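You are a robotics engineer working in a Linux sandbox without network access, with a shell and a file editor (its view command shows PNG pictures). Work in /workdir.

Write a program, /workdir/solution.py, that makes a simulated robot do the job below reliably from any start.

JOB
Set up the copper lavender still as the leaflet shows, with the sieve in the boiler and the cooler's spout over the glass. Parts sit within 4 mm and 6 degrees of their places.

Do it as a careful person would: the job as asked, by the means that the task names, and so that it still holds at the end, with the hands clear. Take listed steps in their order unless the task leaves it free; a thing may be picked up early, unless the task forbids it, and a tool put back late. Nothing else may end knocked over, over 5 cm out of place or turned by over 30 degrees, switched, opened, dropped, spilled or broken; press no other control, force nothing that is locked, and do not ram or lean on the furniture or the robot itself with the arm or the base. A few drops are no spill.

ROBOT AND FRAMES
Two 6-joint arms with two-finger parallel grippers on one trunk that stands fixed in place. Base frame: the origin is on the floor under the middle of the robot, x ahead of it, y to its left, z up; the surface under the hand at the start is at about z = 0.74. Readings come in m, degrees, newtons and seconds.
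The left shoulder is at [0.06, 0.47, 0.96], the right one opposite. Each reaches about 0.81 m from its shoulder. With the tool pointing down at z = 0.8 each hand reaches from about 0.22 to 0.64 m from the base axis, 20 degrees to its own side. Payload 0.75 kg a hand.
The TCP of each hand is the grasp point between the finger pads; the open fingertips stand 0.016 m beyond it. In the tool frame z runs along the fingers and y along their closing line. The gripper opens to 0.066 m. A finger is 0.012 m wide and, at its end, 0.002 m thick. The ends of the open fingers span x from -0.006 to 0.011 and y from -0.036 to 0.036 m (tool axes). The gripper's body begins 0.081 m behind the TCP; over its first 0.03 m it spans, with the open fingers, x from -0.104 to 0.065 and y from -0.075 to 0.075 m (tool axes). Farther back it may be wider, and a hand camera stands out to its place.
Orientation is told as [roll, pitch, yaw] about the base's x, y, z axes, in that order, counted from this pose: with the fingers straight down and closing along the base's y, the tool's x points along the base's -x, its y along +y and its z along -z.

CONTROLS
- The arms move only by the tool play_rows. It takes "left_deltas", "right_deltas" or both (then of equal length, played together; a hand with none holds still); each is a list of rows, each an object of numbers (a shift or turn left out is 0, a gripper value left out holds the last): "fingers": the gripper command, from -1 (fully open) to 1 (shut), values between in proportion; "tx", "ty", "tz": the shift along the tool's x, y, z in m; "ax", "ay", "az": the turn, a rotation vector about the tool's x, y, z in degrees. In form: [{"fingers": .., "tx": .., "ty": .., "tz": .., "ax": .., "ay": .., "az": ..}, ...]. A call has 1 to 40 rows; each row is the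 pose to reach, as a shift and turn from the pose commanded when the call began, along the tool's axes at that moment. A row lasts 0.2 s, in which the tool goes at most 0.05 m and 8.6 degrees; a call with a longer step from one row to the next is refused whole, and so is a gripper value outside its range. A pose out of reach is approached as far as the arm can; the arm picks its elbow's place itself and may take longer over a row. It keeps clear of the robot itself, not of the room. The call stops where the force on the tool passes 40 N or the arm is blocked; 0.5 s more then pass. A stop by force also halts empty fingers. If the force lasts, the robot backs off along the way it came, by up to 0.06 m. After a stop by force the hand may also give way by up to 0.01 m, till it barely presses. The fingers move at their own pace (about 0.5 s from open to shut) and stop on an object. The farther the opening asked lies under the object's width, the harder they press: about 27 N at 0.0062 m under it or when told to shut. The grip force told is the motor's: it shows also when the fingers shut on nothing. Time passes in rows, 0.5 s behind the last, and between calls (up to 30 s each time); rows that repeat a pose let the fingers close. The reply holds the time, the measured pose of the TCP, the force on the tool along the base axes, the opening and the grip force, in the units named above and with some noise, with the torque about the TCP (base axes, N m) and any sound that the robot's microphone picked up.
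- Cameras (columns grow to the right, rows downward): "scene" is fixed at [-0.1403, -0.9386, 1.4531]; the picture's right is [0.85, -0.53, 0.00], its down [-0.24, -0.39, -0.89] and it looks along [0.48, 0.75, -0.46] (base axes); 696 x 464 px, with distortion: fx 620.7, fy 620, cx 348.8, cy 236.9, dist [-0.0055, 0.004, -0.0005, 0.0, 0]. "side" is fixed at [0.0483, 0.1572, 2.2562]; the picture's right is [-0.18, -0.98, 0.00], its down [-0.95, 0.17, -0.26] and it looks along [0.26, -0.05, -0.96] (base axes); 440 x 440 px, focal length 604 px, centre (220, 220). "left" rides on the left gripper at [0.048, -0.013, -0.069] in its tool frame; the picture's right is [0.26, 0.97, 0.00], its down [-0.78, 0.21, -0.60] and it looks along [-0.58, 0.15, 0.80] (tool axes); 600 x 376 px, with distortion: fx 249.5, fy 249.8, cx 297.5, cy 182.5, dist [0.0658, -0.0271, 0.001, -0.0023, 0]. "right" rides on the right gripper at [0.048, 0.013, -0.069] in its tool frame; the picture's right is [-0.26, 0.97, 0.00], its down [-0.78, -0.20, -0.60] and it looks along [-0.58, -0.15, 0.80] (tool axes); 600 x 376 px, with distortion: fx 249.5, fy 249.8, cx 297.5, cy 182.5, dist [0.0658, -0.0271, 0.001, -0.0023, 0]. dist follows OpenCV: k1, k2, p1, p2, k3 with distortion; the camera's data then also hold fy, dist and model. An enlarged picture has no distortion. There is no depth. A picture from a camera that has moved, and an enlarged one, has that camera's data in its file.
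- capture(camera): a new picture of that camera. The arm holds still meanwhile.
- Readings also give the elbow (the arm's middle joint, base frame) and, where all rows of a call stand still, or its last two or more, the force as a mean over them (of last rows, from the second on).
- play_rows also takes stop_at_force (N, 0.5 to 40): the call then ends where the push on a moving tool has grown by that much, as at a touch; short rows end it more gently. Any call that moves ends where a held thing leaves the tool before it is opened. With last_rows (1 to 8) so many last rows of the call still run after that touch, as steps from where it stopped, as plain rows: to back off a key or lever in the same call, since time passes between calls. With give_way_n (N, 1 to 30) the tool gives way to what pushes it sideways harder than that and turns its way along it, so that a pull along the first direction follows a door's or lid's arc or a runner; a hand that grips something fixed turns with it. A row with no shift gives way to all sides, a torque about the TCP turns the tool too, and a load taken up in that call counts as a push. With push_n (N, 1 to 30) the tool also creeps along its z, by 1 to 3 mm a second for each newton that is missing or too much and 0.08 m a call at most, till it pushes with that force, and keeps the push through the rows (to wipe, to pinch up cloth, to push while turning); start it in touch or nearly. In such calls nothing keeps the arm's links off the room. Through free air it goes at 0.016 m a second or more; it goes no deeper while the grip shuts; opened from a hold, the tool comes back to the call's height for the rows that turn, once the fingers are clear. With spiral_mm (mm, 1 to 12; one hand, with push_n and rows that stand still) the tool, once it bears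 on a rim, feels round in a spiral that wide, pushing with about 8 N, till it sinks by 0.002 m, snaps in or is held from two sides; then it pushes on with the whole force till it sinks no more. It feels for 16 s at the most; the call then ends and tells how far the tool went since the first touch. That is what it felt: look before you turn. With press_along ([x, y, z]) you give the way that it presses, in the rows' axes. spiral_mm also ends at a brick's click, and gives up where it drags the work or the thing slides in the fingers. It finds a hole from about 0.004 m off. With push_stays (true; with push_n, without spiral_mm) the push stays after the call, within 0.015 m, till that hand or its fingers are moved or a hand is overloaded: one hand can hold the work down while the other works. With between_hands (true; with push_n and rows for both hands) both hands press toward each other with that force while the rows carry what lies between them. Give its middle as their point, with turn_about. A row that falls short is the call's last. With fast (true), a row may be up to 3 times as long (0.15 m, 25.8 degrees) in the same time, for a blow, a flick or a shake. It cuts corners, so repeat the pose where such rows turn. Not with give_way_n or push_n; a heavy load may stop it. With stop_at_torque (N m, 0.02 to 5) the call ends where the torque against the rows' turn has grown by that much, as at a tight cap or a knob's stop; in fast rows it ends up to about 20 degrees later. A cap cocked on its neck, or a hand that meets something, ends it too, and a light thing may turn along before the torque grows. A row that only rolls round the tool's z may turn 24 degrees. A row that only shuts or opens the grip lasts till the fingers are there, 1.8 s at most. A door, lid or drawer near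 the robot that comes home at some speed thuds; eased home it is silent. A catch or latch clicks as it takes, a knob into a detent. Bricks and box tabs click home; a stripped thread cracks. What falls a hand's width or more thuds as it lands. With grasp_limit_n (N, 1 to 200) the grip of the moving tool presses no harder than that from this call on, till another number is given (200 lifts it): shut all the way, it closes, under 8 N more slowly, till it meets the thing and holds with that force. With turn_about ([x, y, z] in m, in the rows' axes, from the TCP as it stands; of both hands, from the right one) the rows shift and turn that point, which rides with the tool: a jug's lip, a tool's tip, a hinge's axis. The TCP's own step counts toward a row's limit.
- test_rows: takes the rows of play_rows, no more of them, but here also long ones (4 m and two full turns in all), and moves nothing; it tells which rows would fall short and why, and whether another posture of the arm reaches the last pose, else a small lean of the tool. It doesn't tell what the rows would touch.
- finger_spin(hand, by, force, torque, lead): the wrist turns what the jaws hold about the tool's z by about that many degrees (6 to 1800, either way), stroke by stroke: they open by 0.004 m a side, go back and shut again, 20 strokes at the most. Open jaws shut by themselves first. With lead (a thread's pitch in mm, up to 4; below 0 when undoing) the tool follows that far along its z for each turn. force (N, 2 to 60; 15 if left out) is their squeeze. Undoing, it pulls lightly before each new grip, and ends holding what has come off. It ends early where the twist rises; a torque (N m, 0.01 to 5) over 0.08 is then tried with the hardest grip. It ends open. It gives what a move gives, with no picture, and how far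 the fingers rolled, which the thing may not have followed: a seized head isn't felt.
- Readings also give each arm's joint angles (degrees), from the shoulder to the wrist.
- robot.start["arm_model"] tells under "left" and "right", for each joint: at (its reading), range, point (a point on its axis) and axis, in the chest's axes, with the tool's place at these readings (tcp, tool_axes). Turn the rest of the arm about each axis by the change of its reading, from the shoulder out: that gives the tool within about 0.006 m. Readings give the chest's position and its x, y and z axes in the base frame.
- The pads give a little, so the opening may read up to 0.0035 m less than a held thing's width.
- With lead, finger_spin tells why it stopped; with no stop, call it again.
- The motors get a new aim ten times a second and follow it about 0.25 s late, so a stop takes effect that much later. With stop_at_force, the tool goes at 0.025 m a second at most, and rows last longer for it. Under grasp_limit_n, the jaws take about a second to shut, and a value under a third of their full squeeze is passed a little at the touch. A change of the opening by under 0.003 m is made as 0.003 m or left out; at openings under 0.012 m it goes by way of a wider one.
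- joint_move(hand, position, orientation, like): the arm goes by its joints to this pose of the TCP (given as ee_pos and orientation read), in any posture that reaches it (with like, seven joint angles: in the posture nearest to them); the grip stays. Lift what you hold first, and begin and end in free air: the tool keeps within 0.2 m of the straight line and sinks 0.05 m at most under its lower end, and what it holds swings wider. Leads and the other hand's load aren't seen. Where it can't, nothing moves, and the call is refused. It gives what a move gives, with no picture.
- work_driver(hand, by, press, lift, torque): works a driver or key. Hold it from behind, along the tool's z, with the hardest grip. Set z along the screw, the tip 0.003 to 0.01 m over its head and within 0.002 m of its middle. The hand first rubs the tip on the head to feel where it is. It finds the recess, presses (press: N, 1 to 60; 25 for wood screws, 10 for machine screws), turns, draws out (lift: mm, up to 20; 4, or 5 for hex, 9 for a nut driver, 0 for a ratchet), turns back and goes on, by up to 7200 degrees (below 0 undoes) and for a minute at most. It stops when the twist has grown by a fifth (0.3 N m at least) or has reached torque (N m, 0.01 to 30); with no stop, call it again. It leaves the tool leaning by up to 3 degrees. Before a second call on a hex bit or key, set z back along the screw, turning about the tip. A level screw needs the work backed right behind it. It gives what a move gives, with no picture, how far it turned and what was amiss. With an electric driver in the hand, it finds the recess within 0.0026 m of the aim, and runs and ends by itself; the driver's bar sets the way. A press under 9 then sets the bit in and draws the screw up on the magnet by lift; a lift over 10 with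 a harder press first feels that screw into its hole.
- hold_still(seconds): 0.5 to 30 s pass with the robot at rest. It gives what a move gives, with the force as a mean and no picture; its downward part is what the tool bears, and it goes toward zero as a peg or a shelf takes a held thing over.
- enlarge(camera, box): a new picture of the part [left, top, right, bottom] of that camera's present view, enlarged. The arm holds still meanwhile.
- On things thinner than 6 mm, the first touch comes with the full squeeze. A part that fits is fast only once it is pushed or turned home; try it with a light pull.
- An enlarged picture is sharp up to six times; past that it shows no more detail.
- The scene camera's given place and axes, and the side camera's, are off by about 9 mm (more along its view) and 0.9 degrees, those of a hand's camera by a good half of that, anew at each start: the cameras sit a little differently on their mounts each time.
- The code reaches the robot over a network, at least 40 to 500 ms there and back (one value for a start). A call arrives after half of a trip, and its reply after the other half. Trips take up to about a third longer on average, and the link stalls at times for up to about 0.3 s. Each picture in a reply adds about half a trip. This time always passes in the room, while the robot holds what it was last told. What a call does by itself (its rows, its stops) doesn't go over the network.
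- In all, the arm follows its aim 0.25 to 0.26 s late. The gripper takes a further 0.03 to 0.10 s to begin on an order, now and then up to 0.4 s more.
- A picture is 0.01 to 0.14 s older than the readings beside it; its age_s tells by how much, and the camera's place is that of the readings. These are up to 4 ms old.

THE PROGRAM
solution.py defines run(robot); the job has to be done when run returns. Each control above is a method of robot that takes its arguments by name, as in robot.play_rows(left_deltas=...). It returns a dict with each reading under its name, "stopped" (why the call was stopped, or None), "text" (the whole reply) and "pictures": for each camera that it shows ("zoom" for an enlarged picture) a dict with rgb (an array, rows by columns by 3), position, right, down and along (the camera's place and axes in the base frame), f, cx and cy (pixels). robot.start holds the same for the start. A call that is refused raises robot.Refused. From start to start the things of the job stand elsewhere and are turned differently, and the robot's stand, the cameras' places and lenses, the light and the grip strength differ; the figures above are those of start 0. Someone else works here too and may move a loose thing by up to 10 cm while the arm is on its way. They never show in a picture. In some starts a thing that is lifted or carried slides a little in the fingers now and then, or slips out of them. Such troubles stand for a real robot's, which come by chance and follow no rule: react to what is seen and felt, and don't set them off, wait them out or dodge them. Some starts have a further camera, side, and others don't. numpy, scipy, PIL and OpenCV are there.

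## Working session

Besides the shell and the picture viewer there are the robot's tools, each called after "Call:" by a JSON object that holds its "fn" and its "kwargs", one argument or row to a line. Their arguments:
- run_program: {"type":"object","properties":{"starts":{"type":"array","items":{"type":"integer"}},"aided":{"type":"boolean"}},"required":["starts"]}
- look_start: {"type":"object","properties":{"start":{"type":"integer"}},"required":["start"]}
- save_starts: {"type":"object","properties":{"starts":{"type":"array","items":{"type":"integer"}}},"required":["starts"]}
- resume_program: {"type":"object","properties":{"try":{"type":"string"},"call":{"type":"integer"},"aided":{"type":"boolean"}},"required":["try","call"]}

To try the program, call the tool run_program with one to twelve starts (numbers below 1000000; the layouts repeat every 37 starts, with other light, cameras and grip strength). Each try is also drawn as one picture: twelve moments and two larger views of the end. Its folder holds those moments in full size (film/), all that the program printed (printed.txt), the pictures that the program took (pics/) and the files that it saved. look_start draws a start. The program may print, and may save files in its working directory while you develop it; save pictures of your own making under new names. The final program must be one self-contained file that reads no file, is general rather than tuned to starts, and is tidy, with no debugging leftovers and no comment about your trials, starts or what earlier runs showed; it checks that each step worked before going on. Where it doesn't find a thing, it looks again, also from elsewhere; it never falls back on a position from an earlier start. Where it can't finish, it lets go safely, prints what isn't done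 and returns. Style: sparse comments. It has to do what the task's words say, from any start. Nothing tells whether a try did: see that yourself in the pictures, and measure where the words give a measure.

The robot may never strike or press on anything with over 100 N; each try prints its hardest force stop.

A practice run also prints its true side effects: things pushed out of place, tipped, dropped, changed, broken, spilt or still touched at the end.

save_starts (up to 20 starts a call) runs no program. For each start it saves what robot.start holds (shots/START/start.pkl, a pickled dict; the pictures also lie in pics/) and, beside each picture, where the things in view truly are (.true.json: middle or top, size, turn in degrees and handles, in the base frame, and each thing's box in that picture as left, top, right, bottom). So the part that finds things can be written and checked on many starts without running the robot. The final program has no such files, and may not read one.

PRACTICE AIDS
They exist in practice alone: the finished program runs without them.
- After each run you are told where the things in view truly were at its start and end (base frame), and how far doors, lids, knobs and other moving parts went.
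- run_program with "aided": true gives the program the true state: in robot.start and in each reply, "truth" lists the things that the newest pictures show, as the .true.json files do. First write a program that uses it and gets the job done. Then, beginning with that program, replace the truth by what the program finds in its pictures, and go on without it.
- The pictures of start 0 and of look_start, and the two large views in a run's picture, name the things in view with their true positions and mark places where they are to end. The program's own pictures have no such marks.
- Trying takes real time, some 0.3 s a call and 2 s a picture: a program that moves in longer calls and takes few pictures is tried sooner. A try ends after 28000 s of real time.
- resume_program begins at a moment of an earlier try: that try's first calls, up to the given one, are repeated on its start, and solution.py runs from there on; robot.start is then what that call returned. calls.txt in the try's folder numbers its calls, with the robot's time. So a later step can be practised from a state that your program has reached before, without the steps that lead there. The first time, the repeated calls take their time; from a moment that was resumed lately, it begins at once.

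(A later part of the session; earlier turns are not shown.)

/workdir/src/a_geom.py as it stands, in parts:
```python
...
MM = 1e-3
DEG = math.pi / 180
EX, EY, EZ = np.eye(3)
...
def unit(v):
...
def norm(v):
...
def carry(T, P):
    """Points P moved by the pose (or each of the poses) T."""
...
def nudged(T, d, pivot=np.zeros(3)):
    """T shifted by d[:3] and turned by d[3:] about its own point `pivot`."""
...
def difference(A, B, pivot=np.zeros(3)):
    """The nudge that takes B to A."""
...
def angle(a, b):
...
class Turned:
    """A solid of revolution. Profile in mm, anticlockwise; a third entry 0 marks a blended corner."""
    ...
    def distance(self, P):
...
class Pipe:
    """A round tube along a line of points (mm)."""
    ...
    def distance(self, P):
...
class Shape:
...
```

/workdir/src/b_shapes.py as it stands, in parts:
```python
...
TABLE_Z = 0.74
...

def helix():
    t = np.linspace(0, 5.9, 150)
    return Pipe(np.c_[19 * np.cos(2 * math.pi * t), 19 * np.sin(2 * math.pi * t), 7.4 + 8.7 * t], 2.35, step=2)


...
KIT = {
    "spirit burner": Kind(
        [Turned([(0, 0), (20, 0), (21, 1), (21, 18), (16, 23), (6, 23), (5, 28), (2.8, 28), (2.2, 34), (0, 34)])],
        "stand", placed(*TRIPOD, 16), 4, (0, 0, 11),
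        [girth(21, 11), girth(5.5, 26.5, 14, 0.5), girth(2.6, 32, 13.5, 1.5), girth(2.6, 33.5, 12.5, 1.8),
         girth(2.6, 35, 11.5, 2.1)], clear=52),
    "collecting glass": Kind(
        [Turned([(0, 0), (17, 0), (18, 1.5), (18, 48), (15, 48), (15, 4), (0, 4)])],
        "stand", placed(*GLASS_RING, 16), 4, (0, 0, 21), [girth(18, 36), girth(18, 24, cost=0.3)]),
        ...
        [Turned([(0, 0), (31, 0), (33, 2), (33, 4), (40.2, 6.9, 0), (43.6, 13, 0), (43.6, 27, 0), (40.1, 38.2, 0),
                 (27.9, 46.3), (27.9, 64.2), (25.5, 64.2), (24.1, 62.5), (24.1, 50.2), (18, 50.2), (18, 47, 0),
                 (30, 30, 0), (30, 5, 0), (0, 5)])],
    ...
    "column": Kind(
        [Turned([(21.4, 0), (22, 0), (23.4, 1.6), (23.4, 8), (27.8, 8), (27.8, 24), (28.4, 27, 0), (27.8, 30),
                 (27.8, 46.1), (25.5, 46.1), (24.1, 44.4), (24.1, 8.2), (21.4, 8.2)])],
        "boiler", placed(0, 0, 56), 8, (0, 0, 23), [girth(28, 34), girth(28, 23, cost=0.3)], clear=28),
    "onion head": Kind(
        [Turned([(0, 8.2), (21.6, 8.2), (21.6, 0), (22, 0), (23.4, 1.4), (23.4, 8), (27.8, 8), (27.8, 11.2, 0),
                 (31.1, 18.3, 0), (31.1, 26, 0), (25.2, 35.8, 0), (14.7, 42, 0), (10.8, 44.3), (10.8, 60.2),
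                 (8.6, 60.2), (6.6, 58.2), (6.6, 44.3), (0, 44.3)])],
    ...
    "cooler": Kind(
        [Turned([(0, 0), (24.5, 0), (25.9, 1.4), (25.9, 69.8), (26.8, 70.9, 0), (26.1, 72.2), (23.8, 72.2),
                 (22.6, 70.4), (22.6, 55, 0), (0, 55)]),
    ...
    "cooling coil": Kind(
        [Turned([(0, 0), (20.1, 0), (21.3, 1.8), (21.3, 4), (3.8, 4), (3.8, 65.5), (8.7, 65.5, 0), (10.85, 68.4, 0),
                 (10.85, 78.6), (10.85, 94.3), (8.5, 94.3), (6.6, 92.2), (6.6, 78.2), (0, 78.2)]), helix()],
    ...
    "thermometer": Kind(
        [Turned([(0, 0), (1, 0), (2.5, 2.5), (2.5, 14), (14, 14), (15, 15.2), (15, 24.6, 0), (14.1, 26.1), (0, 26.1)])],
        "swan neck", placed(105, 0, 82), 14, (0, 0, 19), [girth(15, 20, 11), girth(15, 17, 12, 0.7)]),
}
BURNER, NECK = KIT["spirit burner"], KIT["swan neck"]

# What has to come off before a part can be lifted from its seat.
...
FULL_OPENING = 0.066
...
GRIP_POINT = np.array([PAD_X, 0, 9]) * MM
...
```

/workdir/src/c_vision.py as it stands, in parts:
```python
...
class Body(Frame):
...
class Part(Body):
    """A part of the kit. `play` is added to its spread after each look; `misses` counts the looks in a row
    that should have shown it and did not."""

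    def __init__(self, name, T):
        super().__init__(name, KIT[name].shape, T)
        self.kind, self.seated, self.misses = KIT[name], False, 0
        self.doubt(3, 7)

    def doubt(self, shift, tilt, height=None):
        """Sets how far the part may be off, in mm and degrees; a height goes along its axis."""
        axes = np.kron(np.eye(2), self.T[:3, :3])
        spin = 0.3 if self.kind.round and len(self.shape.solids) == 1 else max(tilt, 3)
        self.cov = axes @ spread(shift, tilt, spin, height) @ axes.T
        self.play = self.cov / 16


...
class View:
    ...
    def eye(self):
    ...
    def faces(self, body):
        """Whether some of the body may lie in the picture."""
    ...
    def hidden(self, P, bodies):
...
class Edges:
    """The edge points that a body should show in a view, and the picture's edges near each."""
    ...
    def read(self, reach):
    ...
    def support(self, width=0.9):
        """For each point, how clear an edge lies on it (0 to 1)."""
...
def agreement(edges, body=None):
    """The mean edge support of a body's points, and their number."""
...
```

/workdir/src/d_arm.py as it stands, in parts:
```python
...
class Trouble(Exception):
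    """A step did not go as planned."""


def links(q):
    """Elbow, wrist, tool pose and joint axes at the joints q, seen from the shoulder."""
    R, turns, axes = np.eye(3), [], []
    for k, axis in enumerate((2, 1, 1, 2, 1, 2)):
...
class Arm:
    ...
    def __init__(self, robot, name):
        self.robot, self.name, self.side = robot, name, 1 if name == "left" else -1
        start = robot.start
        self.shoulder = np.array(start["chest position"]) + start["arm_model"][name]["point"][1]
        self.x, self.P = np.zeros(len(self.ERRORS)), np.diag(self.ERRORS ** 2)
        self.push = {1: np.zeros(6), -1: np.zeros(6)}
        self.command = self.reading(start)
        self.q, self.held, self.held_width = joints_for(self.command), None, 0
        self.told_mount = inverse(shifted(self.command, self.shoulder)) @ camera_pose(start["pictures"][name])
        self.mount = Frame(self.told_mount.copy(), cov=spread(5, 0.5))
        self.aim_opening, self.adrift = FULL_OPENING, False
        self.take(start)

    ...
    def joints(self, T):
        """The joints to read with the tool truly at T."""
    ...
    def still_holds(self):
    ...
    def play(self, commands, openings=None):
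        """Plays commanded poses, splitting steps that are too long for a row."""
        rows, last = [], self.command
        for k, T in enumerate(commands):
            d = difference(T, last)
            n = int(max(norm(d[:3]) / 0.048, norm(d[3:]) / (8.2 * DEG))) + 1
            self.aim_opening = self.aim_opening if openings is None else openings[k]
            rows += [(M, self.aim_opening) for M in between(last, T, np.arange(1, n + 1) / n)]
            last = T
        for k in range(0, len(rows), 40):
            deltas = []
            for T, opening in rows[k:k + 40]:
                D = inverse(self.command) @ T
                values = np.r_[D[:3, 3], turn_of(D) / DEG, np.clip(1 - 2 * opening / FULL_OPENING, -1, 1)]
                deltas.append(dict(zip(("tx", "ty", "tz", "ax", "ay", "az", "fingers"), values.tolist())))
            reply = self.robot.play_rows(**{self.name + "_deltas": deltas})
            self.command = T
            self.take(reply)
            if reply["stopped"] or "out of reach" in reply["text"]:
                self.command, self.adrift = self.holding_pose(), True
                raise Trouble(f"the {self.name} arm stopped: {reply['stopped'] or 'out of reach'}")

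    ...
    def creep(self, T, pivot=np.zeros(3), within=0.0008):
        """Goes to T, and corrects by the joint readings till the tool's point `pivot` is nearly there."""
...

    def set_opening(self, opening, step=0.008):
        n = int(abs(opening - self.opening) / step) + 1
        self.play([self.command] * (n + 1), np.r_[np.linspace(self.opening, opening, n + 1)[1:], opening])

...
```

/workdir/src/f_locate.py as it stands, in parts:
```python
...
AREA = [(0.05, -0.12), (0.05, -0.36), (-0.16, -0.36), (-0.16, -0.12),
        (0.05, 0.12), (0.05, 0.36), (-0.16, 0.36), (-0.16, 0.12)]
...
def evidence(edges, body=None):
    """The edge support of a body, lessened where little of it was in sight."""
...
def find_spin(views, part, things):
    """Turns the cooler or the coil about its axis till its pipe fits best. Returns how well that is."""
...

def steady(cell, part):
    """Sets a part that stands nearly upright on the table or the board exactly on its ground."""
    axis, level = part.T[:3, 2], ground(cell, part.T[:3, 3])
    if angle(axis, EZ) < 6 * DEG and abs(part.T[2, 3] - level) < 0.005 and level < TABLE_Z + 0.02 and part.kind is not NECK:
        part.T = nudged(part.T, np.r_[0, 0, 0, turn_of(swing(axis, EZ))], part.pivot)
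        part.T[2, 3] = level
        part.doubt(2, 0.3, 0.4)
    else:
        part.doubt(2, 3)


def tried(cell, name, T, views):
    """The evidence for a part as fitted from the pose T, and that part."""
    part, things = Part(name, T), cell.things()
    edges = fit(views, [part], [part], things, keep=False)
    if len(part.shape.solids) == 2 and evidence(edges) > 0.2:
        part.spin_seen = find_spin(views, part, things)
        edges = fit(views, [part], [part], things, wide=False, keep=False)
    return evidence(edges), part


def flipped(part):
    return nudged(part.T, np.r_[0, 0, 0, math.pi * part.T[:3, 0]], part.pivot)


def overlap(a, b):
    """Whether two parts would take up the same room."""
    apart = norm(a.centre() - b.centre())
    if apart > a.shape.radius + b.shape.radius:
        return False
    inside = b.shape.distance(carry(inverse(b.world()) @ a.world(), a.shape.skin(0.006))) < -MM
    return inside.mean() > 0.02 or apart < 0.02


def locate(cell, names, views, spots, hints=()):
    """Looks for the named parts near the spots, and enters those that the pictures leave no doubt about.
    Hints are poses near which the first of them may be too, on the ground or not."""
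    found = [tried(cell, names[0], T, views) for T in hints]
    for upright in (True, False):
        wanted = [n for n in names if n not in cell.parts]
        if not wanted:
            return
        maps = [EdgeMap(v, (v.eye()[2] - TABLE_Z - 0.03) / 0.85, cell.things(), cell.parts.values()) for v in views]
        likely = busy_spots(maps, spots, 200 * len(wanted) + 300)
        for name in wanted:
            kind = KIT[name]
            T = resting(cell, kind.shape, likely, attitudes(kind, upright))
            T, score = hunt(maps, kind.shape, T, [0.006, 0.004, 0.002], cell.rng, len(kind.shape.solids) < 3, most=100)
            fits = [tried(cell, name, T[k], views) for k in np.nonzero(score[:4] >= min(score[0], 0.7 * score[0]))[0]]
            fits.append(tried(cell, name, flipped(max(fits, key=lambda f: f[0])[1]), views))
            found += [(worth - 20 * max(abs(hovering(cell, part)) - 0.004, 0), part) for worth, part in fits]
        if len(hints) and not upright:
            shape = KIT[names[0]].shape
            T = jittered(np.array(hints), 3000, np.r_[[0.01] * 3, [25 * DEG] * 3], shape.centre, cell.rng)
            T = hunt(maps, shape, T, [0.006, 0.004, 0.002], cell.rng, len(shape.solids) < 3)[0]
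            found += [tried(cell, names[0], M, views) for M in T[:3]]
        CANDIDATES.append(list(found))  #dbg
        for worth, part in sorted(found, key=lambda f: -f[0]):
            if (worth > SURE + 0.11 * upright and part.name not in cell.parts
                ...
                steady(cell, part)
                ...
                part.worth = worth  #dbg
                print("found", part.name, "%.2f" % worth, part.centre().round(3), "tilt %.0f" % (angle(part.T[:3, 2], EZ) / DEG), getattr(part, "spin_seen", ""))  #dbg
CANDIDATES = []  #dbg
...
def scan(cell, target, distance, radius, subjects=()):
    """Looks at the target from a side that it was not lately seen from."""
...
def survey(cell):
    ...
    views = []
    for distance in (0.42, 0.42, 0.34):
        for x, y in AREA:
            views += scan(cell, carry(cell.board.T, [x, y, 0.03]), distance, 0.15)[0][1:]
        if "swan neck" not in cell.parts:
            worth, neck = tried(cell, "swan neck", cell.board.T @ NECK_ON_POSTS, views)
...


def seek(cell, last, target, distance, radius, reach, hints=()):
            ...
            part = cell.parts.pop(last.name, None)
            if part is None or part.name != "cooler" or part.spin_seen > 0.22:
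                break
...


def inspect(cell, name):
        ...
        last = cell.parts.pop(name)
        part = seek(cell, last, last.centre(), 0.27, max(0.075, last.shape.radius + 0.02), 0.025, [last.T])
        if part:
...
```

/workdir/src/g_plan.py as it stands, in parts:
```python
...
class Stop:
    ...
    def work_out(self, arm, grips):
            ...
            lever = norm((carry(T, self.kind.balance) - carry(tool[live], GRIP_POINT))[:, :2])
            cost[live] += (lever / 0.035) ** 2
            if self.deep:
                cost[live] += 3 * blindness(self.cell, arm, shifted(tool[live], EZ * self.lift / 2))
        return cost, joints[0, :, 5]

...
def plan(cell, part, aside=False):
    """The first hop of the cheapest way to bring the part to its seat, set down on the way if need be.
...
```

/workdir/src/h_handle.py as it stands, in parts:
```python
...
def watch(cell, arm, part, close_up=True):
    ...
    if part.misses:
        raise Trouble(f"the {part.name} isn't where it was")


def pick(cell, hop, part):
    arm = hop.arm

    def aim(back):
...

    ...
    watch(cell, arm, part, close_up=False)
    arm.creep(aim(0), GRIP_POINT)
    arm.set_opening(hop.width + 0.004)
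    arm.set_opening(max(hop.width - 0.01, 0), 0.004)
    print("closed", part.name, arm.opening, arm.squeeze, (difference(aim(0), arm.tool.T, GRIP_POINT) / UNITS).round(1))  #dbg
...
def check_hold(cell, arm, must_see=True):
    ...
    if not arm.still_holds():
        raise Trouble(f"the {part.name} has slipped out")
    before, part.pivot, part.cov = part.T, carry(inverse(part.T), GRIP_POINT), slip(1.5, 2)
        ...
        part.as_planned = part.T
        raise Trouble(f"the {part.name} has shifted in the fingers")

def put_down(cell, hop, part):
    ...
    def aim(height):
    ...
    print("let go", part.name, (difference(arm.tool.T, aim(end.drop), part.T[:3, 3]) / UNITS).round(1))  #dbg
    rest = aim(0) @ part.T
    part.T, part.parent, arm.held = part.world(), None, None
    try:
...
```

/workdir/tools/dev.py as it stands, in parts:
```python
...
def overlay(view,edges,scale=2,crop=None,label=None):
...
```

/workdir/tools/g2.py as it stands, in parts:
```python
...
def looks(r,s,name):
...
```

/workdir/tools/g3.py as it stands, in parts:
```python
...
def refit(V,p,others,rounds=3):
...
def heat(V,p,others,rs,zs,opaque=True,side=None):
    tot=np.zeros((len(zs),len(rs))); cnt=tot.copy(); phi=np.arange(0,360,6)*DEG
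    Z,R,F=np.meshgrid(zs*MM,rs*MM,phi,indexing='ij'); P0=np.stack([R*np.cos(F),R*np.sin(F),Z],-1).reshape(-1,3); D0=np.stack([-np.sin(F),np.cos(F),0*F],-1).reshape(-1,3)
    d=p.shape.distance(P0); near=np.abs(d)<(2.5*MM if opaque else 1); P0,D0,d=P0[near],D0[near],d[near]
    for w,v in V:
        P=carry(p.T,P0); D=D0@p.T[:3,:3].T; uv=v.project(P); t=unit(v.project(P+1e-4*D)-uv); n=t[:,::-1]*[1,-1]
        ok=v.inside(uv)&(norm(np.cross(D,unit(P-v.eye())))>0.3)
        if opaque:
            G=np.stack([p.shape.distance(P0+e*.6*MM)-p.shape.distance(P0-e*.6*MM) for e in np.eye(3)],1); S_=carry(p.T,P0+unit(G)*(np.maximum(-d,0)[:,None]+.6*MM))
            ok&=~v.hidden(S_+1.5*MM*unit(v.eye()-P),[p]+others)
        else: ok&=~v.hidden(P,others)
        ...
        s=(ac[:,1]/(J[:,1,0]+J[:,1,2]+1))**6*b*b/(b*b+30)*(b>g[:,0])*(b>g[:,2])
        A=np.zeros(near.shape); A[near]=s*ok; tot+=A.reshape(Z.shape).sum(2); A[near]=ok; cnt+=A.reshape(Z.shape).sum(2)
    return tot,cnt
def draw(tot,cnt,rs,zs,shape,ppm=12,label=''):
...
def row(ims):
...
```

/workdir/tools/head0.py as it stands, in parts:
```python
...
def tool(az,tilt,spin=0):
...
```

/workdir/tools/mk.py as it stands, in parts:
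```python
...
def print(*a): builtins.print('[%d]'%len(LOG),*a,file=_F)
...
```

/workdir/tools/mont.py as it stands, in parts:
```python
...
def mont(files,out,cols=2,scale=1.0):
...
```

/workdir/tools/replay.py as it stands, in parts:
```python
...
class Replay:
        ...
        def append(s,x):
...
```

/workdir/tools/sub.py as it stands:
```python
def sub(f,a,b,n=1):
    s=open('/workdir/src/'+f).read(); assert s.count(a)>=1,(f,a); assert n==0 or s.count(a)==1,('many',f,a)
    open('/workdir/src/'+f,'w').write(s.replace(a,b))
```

View /workdir/view/a.png

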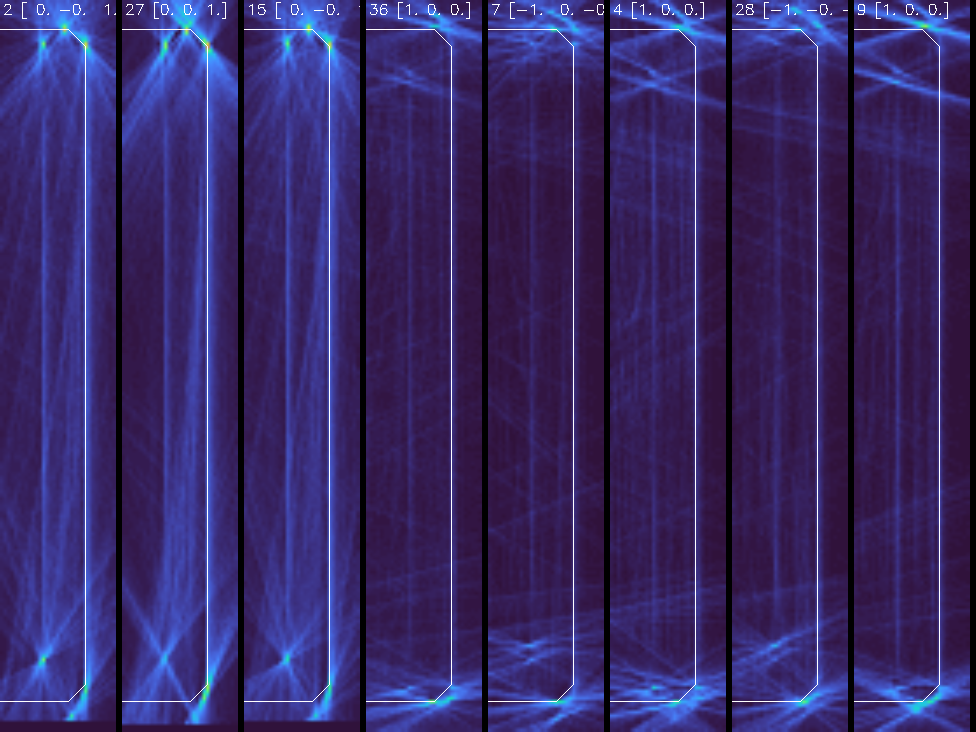

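```bash
cd /workdir/tools; export OMP_NUM_THREADS=1 OPENBLAS_NUM_THREADS=1; cat > g4.py <<'E'
from g3 import *
def hoop(r,z): 
    a=np.linspace(0,2*math.pi,60); return Pipe(np.c_[r*np.cos(a),r*np.sin(a),0*a+z],0.01)
GL=Shape(Turned([(0,0),(17,0),(18,1),(18,47.1),(16.5,48.2),(15,47.1),(15,3.6),(0,3.6)]))
SYM=Shape(Turned([(0,0),(16.8,0),(18,1.05),(18,47.15),(16.8,48.2),(0,48.2)]))
for s in (2,27,15,36,7,4,28,9):
    V,p,o=looks(14,s,'collecting glass')
    p.shape=GL; p.pivot=GL.centre
    if s in(2,15) and p.T[2,2]<0 or s in(36,4,9): p.T=flipped(p)
    T0=p.T; res=[]
    for T in (T0,flipped(p)):
        p.T=T; E=refit(V,p,o); r=[agreement(E,p)[0]]
        for ring in ((15,3.6),(15,47.1)):
            b=Body('m',Shape(hoop(*ring)),p.T)
            r.append([Edges(z,b,o,4).support().mean() for w,z in V])
        r.append([agreement([e for e in E if e.view is z],p)[0] for w,z in V])
        res.append(r)
    print(s,'all %.2f %.2f'%(res[0][0],res[1][0]),'| floor',np.round(100*(np.array(res[0][1])-res[1][1])).astype(int),'| lip',np.round(100*(np.array(res[0][2])-res[1][2])).astype(int),'| own',np.round(100*(np.array(res[0][3])-res[1][3])).astype(int))
E
time python g4.py
```

```text
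2 all 0.62 0.63 | floor [10 18  6 24 17 12 21 22] | lip [40 28 48 33 32 39 24 16] | own [ 4  3  6 12 -1  5 -1 -1]
27 all 0.62 0.65 | floor [ 5  0 -1 14 22  9 13  4] | lip [46 47 34 48 36 22 28 46] | own [2 5 1 5 3 0 0 3]
15 all 0.60 0.61 | floor [ 0  8  9 14 23 17 10 24] | lip [44 30 29 42 44 39 26 14] | own [ 4 -3  3  7 10  3  0 -1]
36 all 0.54 0.52 | floor [10  1  7 11  5  6 17 10] | lip [-3  3 23 -3 13 42 -4 23] | own [ 4  0 -1  4 -2  1  2  0]
7 all 0.48 0.45 | floor [-1 15  9  2 11 10] | lip [21 -2 27 36  0 -6] | own [-1  6  0  8  8  3]
4 all 0.57 0.53 | floor [19  9 17  3  9  8] | lip [ 1 -4 28 58 -5 49] | own [4 3 3 8 6 3]
28 all 0.49 0.44 | floor [ 8 -1 20  6 19 10 19] | lip [ 49  -7  -8  40 -14  17  -4] | own [ 4 10  4 10 11  0 13]
9 all 0.51 0.49 | floor [12 16 18 11 25  4 26] | lip [ 2 38  2 19 -2 37 10] | own [3 4 2 1 1 1 4]
real	0m17.790s
user	0m17.618s
sys	0m0.160s
```

```bash
cd /workdir/tools; export OMP_NUM_THREADS=1 OPENBLAS_NUM_THREADS=1; cat > g5.py <<'E'
from g3 import *
ims=[]
for name in sys.argv[2:]:
    name=[n for n in KIT if name in n][0]; sh=KIT[name].shape; a=sh.solids[0].a/MM
    rs,zs=np.arange(0,a[:,0].max()+2.6,.25),np.arange(-2.5,a[:,1].max()+2.6,.25); T=C=0
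    for s in (2,27,15,7):
        V,p,o=looks(14,s,name)
        if not V: continue
        E=refit(V,p,o); print(s,name,len(V),'%.2f'%agreement(E,p)[0],'tilt %.0f'%(angle(p.T[:3,2],EZ)/DEG),'lowest %.1f'%((carry(p.T,sh.corners)[:,2].min()-TABLE_Z)/MM))
        t,c=heat(V,p,o,rs,zs); T=T+t; C=C+c
    ims.append(draw(T,C,rs,zs,sh,int(sys.argv[1]),name))
row(ims)
E
time python g5.py 16 burner sieve thermo
```

```text
2 spirit burner 5 0.62 tilt 0 lowest 12.2
27 spirit burner 5 0.56 tilt 0 lowest 12.2
15 spirit burner 5 0.56 tilt 0 lowest 0.5
spirit burner (21.0,18.0)77 (16.0,23.0)74 (2.2,34.0)62 (6.0,23.0)56 (2.8,28.0)54 (21.0,1.0)53 (5.0,28.0)39 (19.8,-0.2)35
2 sieve 5 0.58 tilt 0 lowest 12.1
27 sieve 5 0.55 tilt 0 lowest 12.1
15 sieve 5 0.58 tilt 0 lowest 12.3
sieve (22.8,3.0)59 (5.0,34.0)47 (22.8,1.0)42 (6.2,20.2)34 (3.0,3.0)33 (22.0,-1.2)32 (6.5,31.8)27
2 thermometer 5 0.65 tilt 0 lowest 0.2
27 thermometer 5 0.45 tilt 90 lowest 0.7
15 thermometer 3 0.20 tilt 165 lowest 2.4
7 thermometer 5 0.59 tilt 0 lowest 11.9
thermometer (13.5,26.5)54 (1.5,26.2)42 (14.2,26.0)38 (15.0,15.0)33 (14.0,14.0)27
real	0m34.687s
user	0m31.554s
sys	0m3.099s
```

View /workdir/view/a.png

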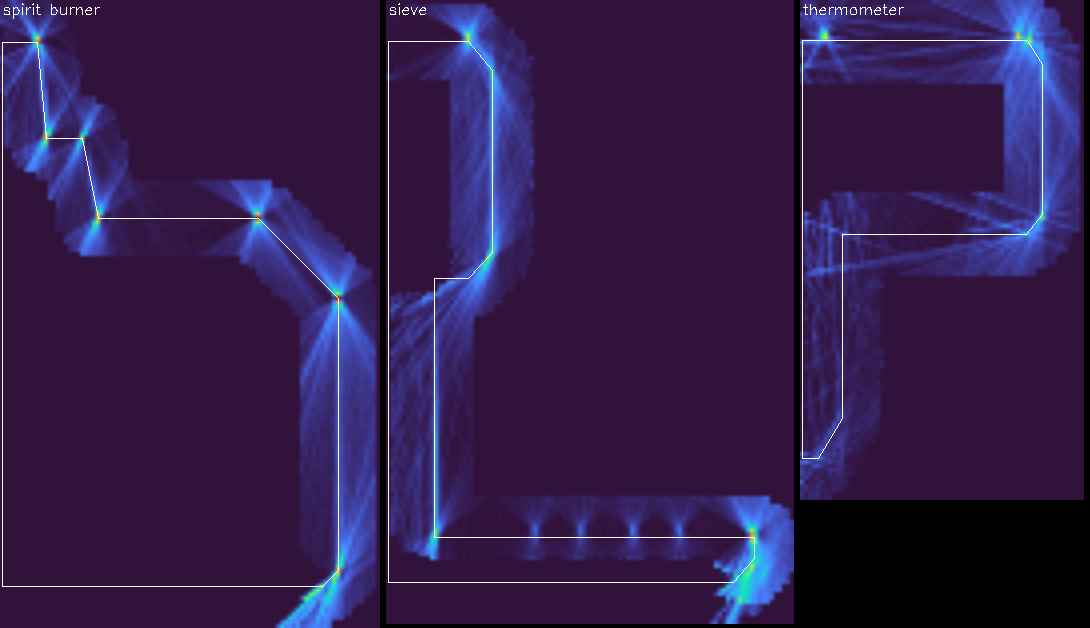

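```bash
cd /workdir/tools; export OMP_NUM_THREADS=1 OPENBLAS_NUM_THREADS=1; python g5.py 9 boiler column onion cooler coil | cut -c1-420; cp ../view/a.png ../view/b.png; grep -h found ../runs/014_start{15,27,2,7}/dbg.txt | cut -c1-90; cat > /tmp/q.py <<'E'
import sys; sys.path.insert(0,'/workdir/tools')
from g3 import *
ims=[]
for s in (15,27):
    V,p,o=looks(14,s,'thermometer'); E=refit(V,p,o)
    ims+=[overlay(z,E,2,p) for w,z in V[:3]]
mont(ims,'../view/a.png',3,.8)
E
python /tmp/q.py
```

```text
[48] found cooler 0.56 [ 0.589 -0.333  0.788] tilt 0 0.5164340473506048
[48] found sieve 0.52 [ 0.427 -0.026  0.769] tilt 0 
[48] found column 0.49 [0.539 0.119 0.775] tilt 0 
[48] found collecting glass 0.49 [ 0.457 -0.345  0.778] tilt 180 
[48] found cooling coil 0.49 [ 0.682 -0.195  0.799] tilt 0 0.5664168375862902
[48] found boiler 0.46 [0.657 0.125 0.784] tilt 0 
[48] found spirit burner 0.43 [0.356 0.155 0.757] tilt 0 
[48] found onion head 0.42 [0.458 0.218 0.782] tilt 0 
[48] found thermometer 0.39 [ 0.314 -0.339  0.756] tilt 168 
[48] found collecting glass 0.53 [ 0.454 -0.325  0.776] tilt 0 
[48] found cooler 0.53 [ 0.548 -0.277  0.788] tilt 0 0.3733232693842179
[48] found sieve 0.53 [ 0.427 -0.121  0.769] tilt 0 
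[48] found spirit burner 0.48 [0.396 0.037 0.769] tilt 0 
[48] found boiler 0.48 [0.617 0.194 0.784] tilt 0 
[48] found column 0.48 [0.517 0.155 0.775] tilt 0 
[48] found onion head 0.50 [0.486 0.322 0.761] tilt 121 
[48] found cooling coil 0.46 [ 0.557 -0.486  0.761] tilt 90 0.571388410338832
[100] found thermometer 0.37 [ 0.372 -0.208  0.755] tilt 90 
[48] found collecting glass 0.62 [ 0.472 -0.263  0.777] tilt 180 
[48] found cooler 0.58 [ 0.66  -0.226  0.788] tilt 0 0.29080362301072754
[48] found spirit burner 0.55 [ 0.413 -0.071  0.769] tilt 0 
[48] found thermometer 0.53 [ 0.35  -0.163  0.753] tilt 0 
[48] found sieve 0.52 [0.429 0.032 0.769] tilt 0 
[48] found boiler 0.48 [0.659 0.325 0.779] tilt 16 
[48] found cooling coil 0.46 [ 0.556 -0.223  0.799] tilt 0 0.5808385220661602
[48] found column 0.53 [0.441 0.378 0.771] tilt 90 
[74] found onion head 0.39 [0.559 0.393 0.764] tilt 121 
[48] found spirit burner 0.51 [0.449 0.024 0.769] tilt 0 
[48] found boiler 0.48 [0.681 0.305 0.784] tilt 0 
[48] found thermometer 0.45 [ 0.409 -0.333  0.764] tilt 15 
[48] found cooler 0.51 [ 0.527 -0.416  0.767] tilt 90 0.40187255485508727
[48] found collecting glass 0.50 [ 0.327 -0.125  0.758] tilt 89 
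[48] found onion head 0.42 [0.566 0.274 0.782] tilt 0 
[48] found cooling coil 0.42 [ 0.56  -0.247  0.799] tilt 0 0.499251800897448
[48] found column 0.41 [0.606 0.166 0.775] tilt 0 
[48] found sieve 0.36 [0.421 0.237 0.769] tilt 0 
```

View /workdir/view/b.png

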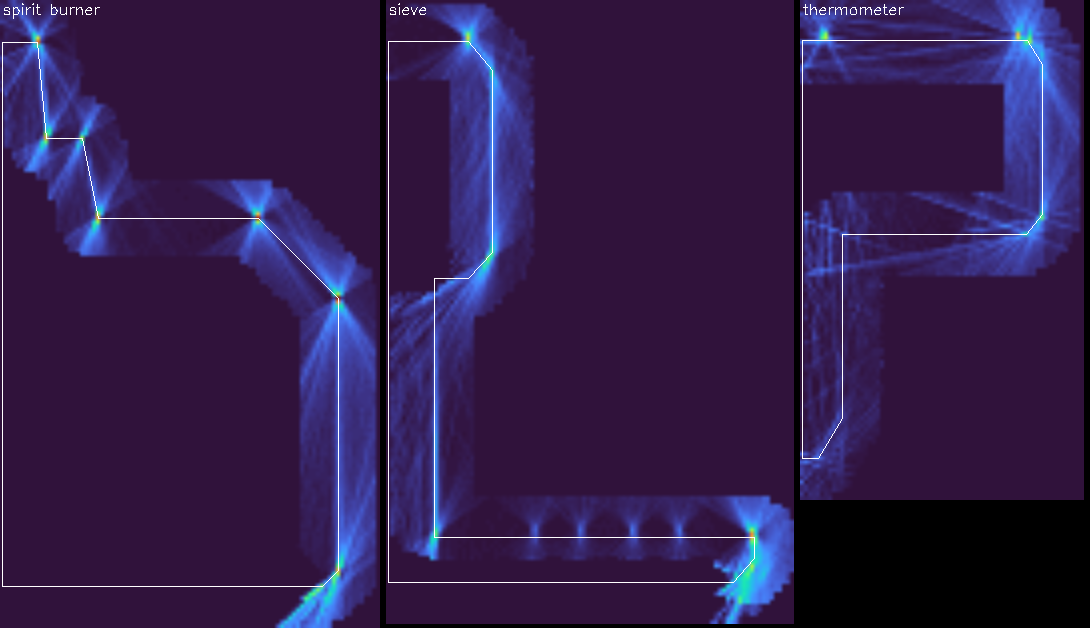

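View /workdir/view/a.png

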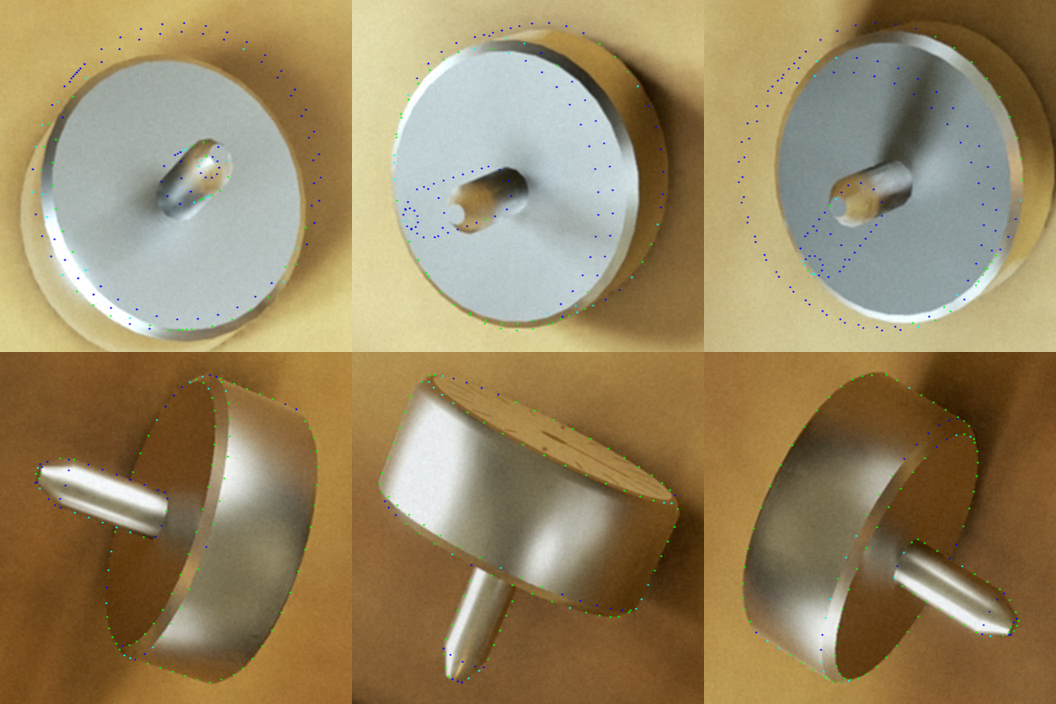

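```bash
cd /workdir/tools; export OMP_NUM_THREADS=1 OPENBLAS_NUM_THREADS=1; python - <<'E'
s=open('g3.py').read()
a=s.index("    tot=np.zeros((len(zs)"); b=s.index("    for w,v in V:\n        P=carry")
s=s[:a]+'''    tot=np.zeros((len(zs),len(rs))); cnt=tot.copy(); phi=np.arange(0,360,9)*DEG
    Z,R=np.meshgrid(zs*MM,rs*MM,indexing='ij'); main=p.shape.solids[0]; d=main.distance(np.c_[R.ravel(),0*R.ravel(),Z.ravel()]).reshape(Z.shape); near=np.abs(d)<(1.8*MM if opaque else 1)
    Z,R,d=[np.repeat(a[near],len(phi)) for a in(Z,R,d)]; F=np.tile(phi,near.sum())
    P0=np.c_[R*np.cos(F),R*np.sin(F),Z]; D0=np.c_[-np.sin(F),np.cos(F),0*F]
'''+s[b:]
s=s.replace("p.shape.distance(P0+e*.6*MM)-p.shape.distance(P0-e*.6*MM)","main.distance(P0+e*.6*MM)-main.distance(P0-e*.6*MM)")
s=s.replace("ok&=~v.hidden(S_+1.5*MM*unit(v.eye()-P),[p]+others)","ok&=~np.concatenate([v.hidden(x,[p]+others) for x in np.array_split(S_+1.5*MM*unit(v.eye()-P),len(P)//20000+1)])")
s=s.replace("A=np.zeros(near.shape); A[near]=s*ok; tot+=A.reshape(Z.shape).sum(2); A[near]=ok; cnt+=A.reshape(Z.shape).sum(2)","tot[near]+=(s*ok).reshape(-1,len(phi)).sum(1); cnt[near]+=ok.reshape(-1,len(phi)).sum(1)")
open('g3.py','w').write(s)
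E
time python g5.py 9 boiler column onion cooler coil | cut -c1-420
```

```text
2 boiler 5 0.50 tilt 17 lowest -0.3
27 boiler 5 0.56 tilt 0 lowest 12.0
15 boiler 5 0.57 tilt 0 lowest 11.9
boiler (28.0,64.2)75 (24.0,62.8)67 (28.0,46.2)66 (25.5,64.2)65 (18.0,50.2)63 (43.5,12.2)55 (40.0,6.2)36 (42.8,10.0)33 (17.8,48.5)32 (42.0,8.0)28 (38.2,4.8)25
2 column 5 0.50 tilt 90 lowest -0.6
27 column 5 0.56 tilt 0 lowest 12.3
15 column 5 0.55 tilt 0 lowest 11.8
column (23.2,8.0)74 (25.5,46.2)71 (21.5,0.0)66 (24.0,8.5)66 (24.0,44.5)66 (28.0,45.8)62 (28.0,8.5)58 (23.5,1.5)46 (21.5,8.0)43 (23.0,9.8)42 (28.0,24.0)38 (28.0,30.0)36
2 onion head 5 0.54 tilt 121 lowest -0.5
27 onion head 5 0.56 tilt 121 lowest -0.7
15 onion head 5 0.52 tilt 0 lowest 11.8
onion head (21.2,0.0)64 (23.2,1.5)63 (28.0,8.0)58 (23.2,8.0)56 (8.5,60.2)55 (11.0,44.5)55 (6.5,58.2)54 (21.5,8.0)54 (11.0,59.8)41 (22.5,8.2)28 (20.2,7.5)27
2 cooler 5 0.61 tilt 0 lowest 12.2
27 cooler 5 0.59 tilt 0 lowest 11.9
15 cooler 5 0.60 tilt 0 lowest 12.1
7 cooler 5 0.51 tilt 90 lowest -1.0
cooler (23.8,72.2)77 (22.5,70.5)72 (27.0,71.0)71 (26.0,72.2)58 (24.5,-0.2)46 (25.8,1.0)41 (0.0,-1.5)32
2 cooling coil 5 0.47 tilt 0 lowest 11.9
27 cooling coil 5 0.45 tilt 90 lowest -0.4
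15 cooling coil 5 0.43 tilt 0 lowest 12.2
cooling coil (21.5,4.2)62 (8.5,94.5)57 (6.5,92.2)57 (21.2,1.5)52 (10.5,94.5)51 (19.5,0.0)48 (2.8,65.8)32 (11.0,79.0)28
real	0m50.427s
user	0m48.719s
sys	0m1.692s
```

View /workdir/view/a.png

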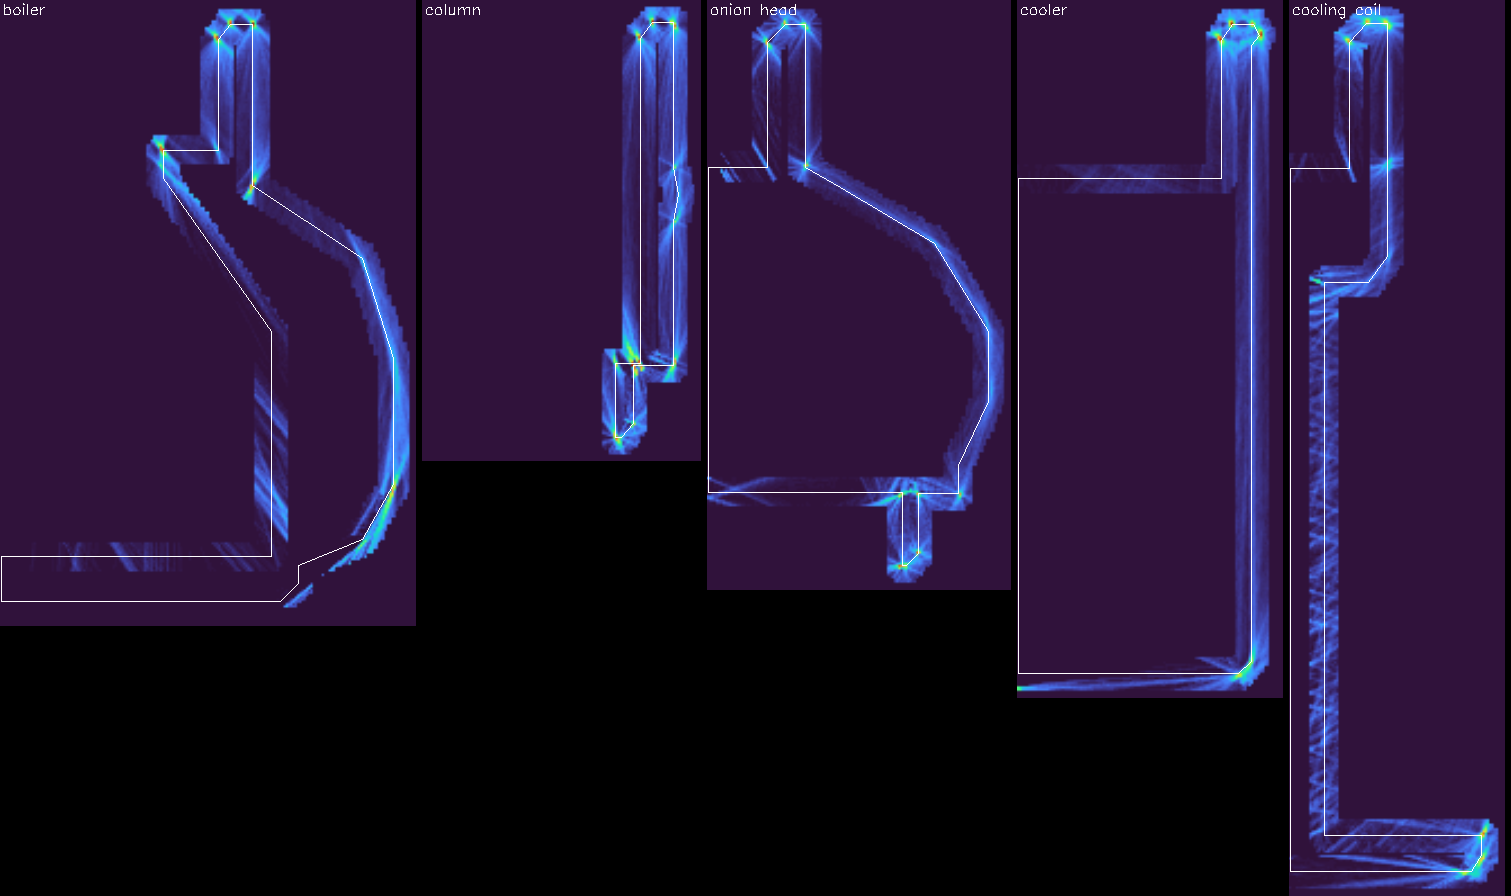

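```bash
cd /workdir/tools; export OMP_NUM_THREADS=1 OPENBLAS_NUM_THREADS=1; python - <<'E'
from sub import sub
f='b_shapes.py'
sub(f,"[Turned([(0, 0), (17, 0), (18, 1.5), (18, 48), (15, 48), (15, 4), (0, 4)])]","[Turned([(0, 0), (17, 0), (18, 1), (18, 47.1), (16.5, 48.2), (15, 47.1), (15, 3.6), (0, 3.6)])]")
sub(f,"(27.9, 46.3), (27.9, 64.2)","(28, 46.2), (28, 64.2)")
sub(f,'''(23.4, 8), (27.8, 8), (27.8, 24), (28.4, 27, 0), (27.8, 30),
                 (27.8, 46.1), (25.5, 46.1)''','''(23.4, 8), (28, 8), (28, 24), (28.4, 27, 0), (28, 30),
                 (28, 46.1), (25.5, 46.1)''')
sub(f,"(0, 8.2), (21.6, 8.2), (21.6, 0), (22, 0), (23.4, 1.4), (23.4, 8), (27.8, 8), (27.8, 11.2, 0)","(0, 8), (21.4, 8), (21.4, 0), (22, 0), (23.4, 1.4), (23.4, 8), (28, 8), (28, 11.2, 0)")
sub(f,"(10.8, 44.3), (10.8, 60.2)","(11, 44.3), (11, 60.2)")
sub(f,"(26.8, 70.9, 0)","(27, 71)")
sub(f,"(3.8, 4), (3.8, 65.5)","(3.1, 4), (3.1, 65.5)")
sub(f,"[Turned([(0, 0), (1, 0), (2.5, 2.5), (2.5, 14), (14, 14), (15, 15.2), (15, 24.6, 0), (14.1, 26.1), (0, 26.1)])]","[Turned([(0, 0), (0.8, 0), (2.3, 3, 0), (2.3, 14), (14, 14), (15, 15), (15, 25, 0), (14, 26.1), (0, 26.1)])]")
sub(f,'''def helix():''','''def hoop(r, z):
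    a = np.linspace(0, 2 * math.pi, 60)
    return Pipe(np.c_[r * np.cos(a), r * np.sin(a), 0 * a + z], 0.01)


def helix():''')
sub(f,'''BURNER, NECK = KIT["spirit burner"], KIT["swan neck"]
''','''BURNER, GLASS, NECK = KIT["spirit burner"], KIT["collecting glass"], KIT["swan neck"]
GLASS_INSIDE = Shape(hoop(15, 3.6), hoop(15, 47.1))
''')
f='c_vision.py'
sub(f,'''that should have shown it and did not."""''','''that should have shown it and did not; `plain` tells whether the pictures left no doubt how it is turned."""''')
sub(f,"self.kind, self.seated, self.misses = KIT[name], False, 0","self.kind, self.seated, self.misses, self.plain = KIT[name], False, 0, True")
f='f_locate.py'
sub(f,'''def steady(cell, part):''','''def flipped(part):
    return nudged(part.T, np.r_[0, 0, 0, math.pi * part.T[:3, 0]], part.pivot)


def find_mouth(views, glass, things):
    """Turns the glass end for end if its floor and inner rim fit better so. Returns by how much they do."""
    poses = glass.T, flipped(glass)
    scores = [sum(agreement([Edges(v, Body("inside", GLASS_INSIDE, T), things, 4)])[0] for v in views if v.faces(glass))
              for T in poses]
    glass.T = poses[np.argmax(scores)]
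    return np.ptp(scores)


def steady(cell, part):''')
sub(f,'''    if len(part.shape.solids) == 2 and evidence(edges) > 0.2:
        part.spin_seen = find_spin(views, part, things)
''','''    if evidence(edges) > 0.2 and (part.kind is GLASS or len(part.shape.solids) == 2):
        part.plain = (find_mouth if part.kind is GLASS else find_spin)(views, part, things) > 0.22
''')
sub(f,'''def flipped(part):
    return nudged(part.T, np.r_[0, 0, 0, math.pi * part.T[:3, 0]], part.pivot)


def overlap''','def overlap')
sub(f,'getattr(part, "spin_seen", ""))','part.T[:3, 2].round(1), "" if part.plain else "unsure")')
sub(f,'''part.name != "cooler" or part.spin_seen > 0.22''','part.plain')
sub(f,"0.27, max(0.075, last.shape.radius + 0.02), 0.025","0.27, last.shape.radius + 0.028, 0.025")
sub(f,'''    for distance in (0.42, 0.42, 0.34):
        for x, y in AREA:
            views += scan(cell, carry(cell.board.T, [x, y, 0.03]), distance, 0.15)[0][1:]
''','''    for distance, nearer, wider in ((0.42, 0, 1), (0.42, 0, 1), (0.38, 0.1, 1.25), (0.34, 0, 1)):
        for x, y in AREA:
            views += scan(cell, carry(cell.board.T, [x - nearer, y * wider, 0.03]), distance, 0.15)[0][1:]
''')
f='d_arm.py'
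sub(f,'''    """A step did not go as planned."""
''','''    """A step did not go as planned."""


class Change(Trouble):
    """A part has moved, through no fault of the plan."""
''')
sub(f,'''                raise Trouble(f"the {self.name} arm stopped: {reply['stopped'] or 'out of reach'}")''','''                kind = Change if self.held and not self.still_holds() else Trouble
                raise kind(f"the {self.name} arm stopped: {reply['stopped'] or 'out of reach'}")''')
sub(f,"self.aim_opening, self.adrift = FULL_OPENING, False","self.aim_opening, self.adrift, self.setbacks = FULL_OPENING, False, []")
sub(f,'''    def set_opening(''','''    def reached(self, T, pivot):
        if norm(difference(T, self.tool.T, pivot)[:3]) > 0.007:
            raise Trouble(f"the {self.name} arm falls short")

    @contextlib.contextmanager
    def trying(self, T):
        """Notes the posture at T as one to avoid, if the step within goes wrong."""
        try:
            yield
        except Trouble as trouble:
            if not isinstance(trouble, Change):
                self.setbacks.append(self.joints(T))
            raise

    def set_opening(''')
f='h_handle.py'
sub(f,'''raise Trouble(f"the {part.name} isn't where it was")''','''raise Change(f"the {part.name} isn't where it was")''')
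sub(f,'''raise Trouble(f"the {part.name} has slipped out")''','''raise Change(f"the {part.name} has slipped out")''')
sub(f,'''raise Trouble(f"the {part.name} has shifted in the fingers")''','''raise Change(f"the {part.name} has shifted in the fingers")''')
sub(f,'''    arm.creep(aim(0), GRIP_POINT)
''','''    arm.creep(aim(0), GRIP_POINT)
    arm.reached(aim(0), GRIP_POINT)
''')
sub(f,'''    rest = aim(0) @ part.T
''','''    arm.reached(aim(end.drop), part.T[:3, 3])
    rest = aim(0) @ part.T
''')
f='i_job.py'
sub(f,'''            pick(cell, hop, part)
        put_down(cell, hop, part)
''','''            with hop.arm.trying(part.T @ hop.grip):
                pick(cell, hop, part)
        with hop.arm.trying(hop.tool_at_end):
            put_down(cell, hop, part)
''')
f='g_plan.py'
sub(f,'''            cost[live] += (lever / 0.035) ** 2
''','''            cost[live] += (lever / 0.035) ** 2
            for q in arm.setbacks:
                cost[live] += 1.5 * np.exp(-(norm(joints[0, live] - q) / (25 * DEG)) ** 2)
''')
E
head -22 ../src/a_geom.py; cat build.py
```

```text
import collections
import functools
import math

import cv2
import numpy as np
from scipy.spatial import ConvexHull, cKDTree
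from scipy.spatial.transform import Rotation

MM = 1e-3
DEG = math.pi / 180
EX, EY, EZ = np.eye(3)


# ---------------------------------------------------------------- poses

def unit(v):
    v = np.asarray(v, float)
    return v / np.maximum(np.linalg.norm(v, axis=-1, keepdims=True), 1e-12)


def norm(v):
import glob,types,sys
def source(skip=()):
    return '\n\n'.join(open(f).read() for f in sorted(glob.glob('/workdir/src/*.py')) if not any(k in f for k in skip))
def load():
    m=types.ModuleType('S'); sys.modules['S']=m
    for f in sorted(glob.glob('/workdir/src/*.py')): exec(compile(open(f).read(),f,'exec'),m.__dict__)
    return m
```

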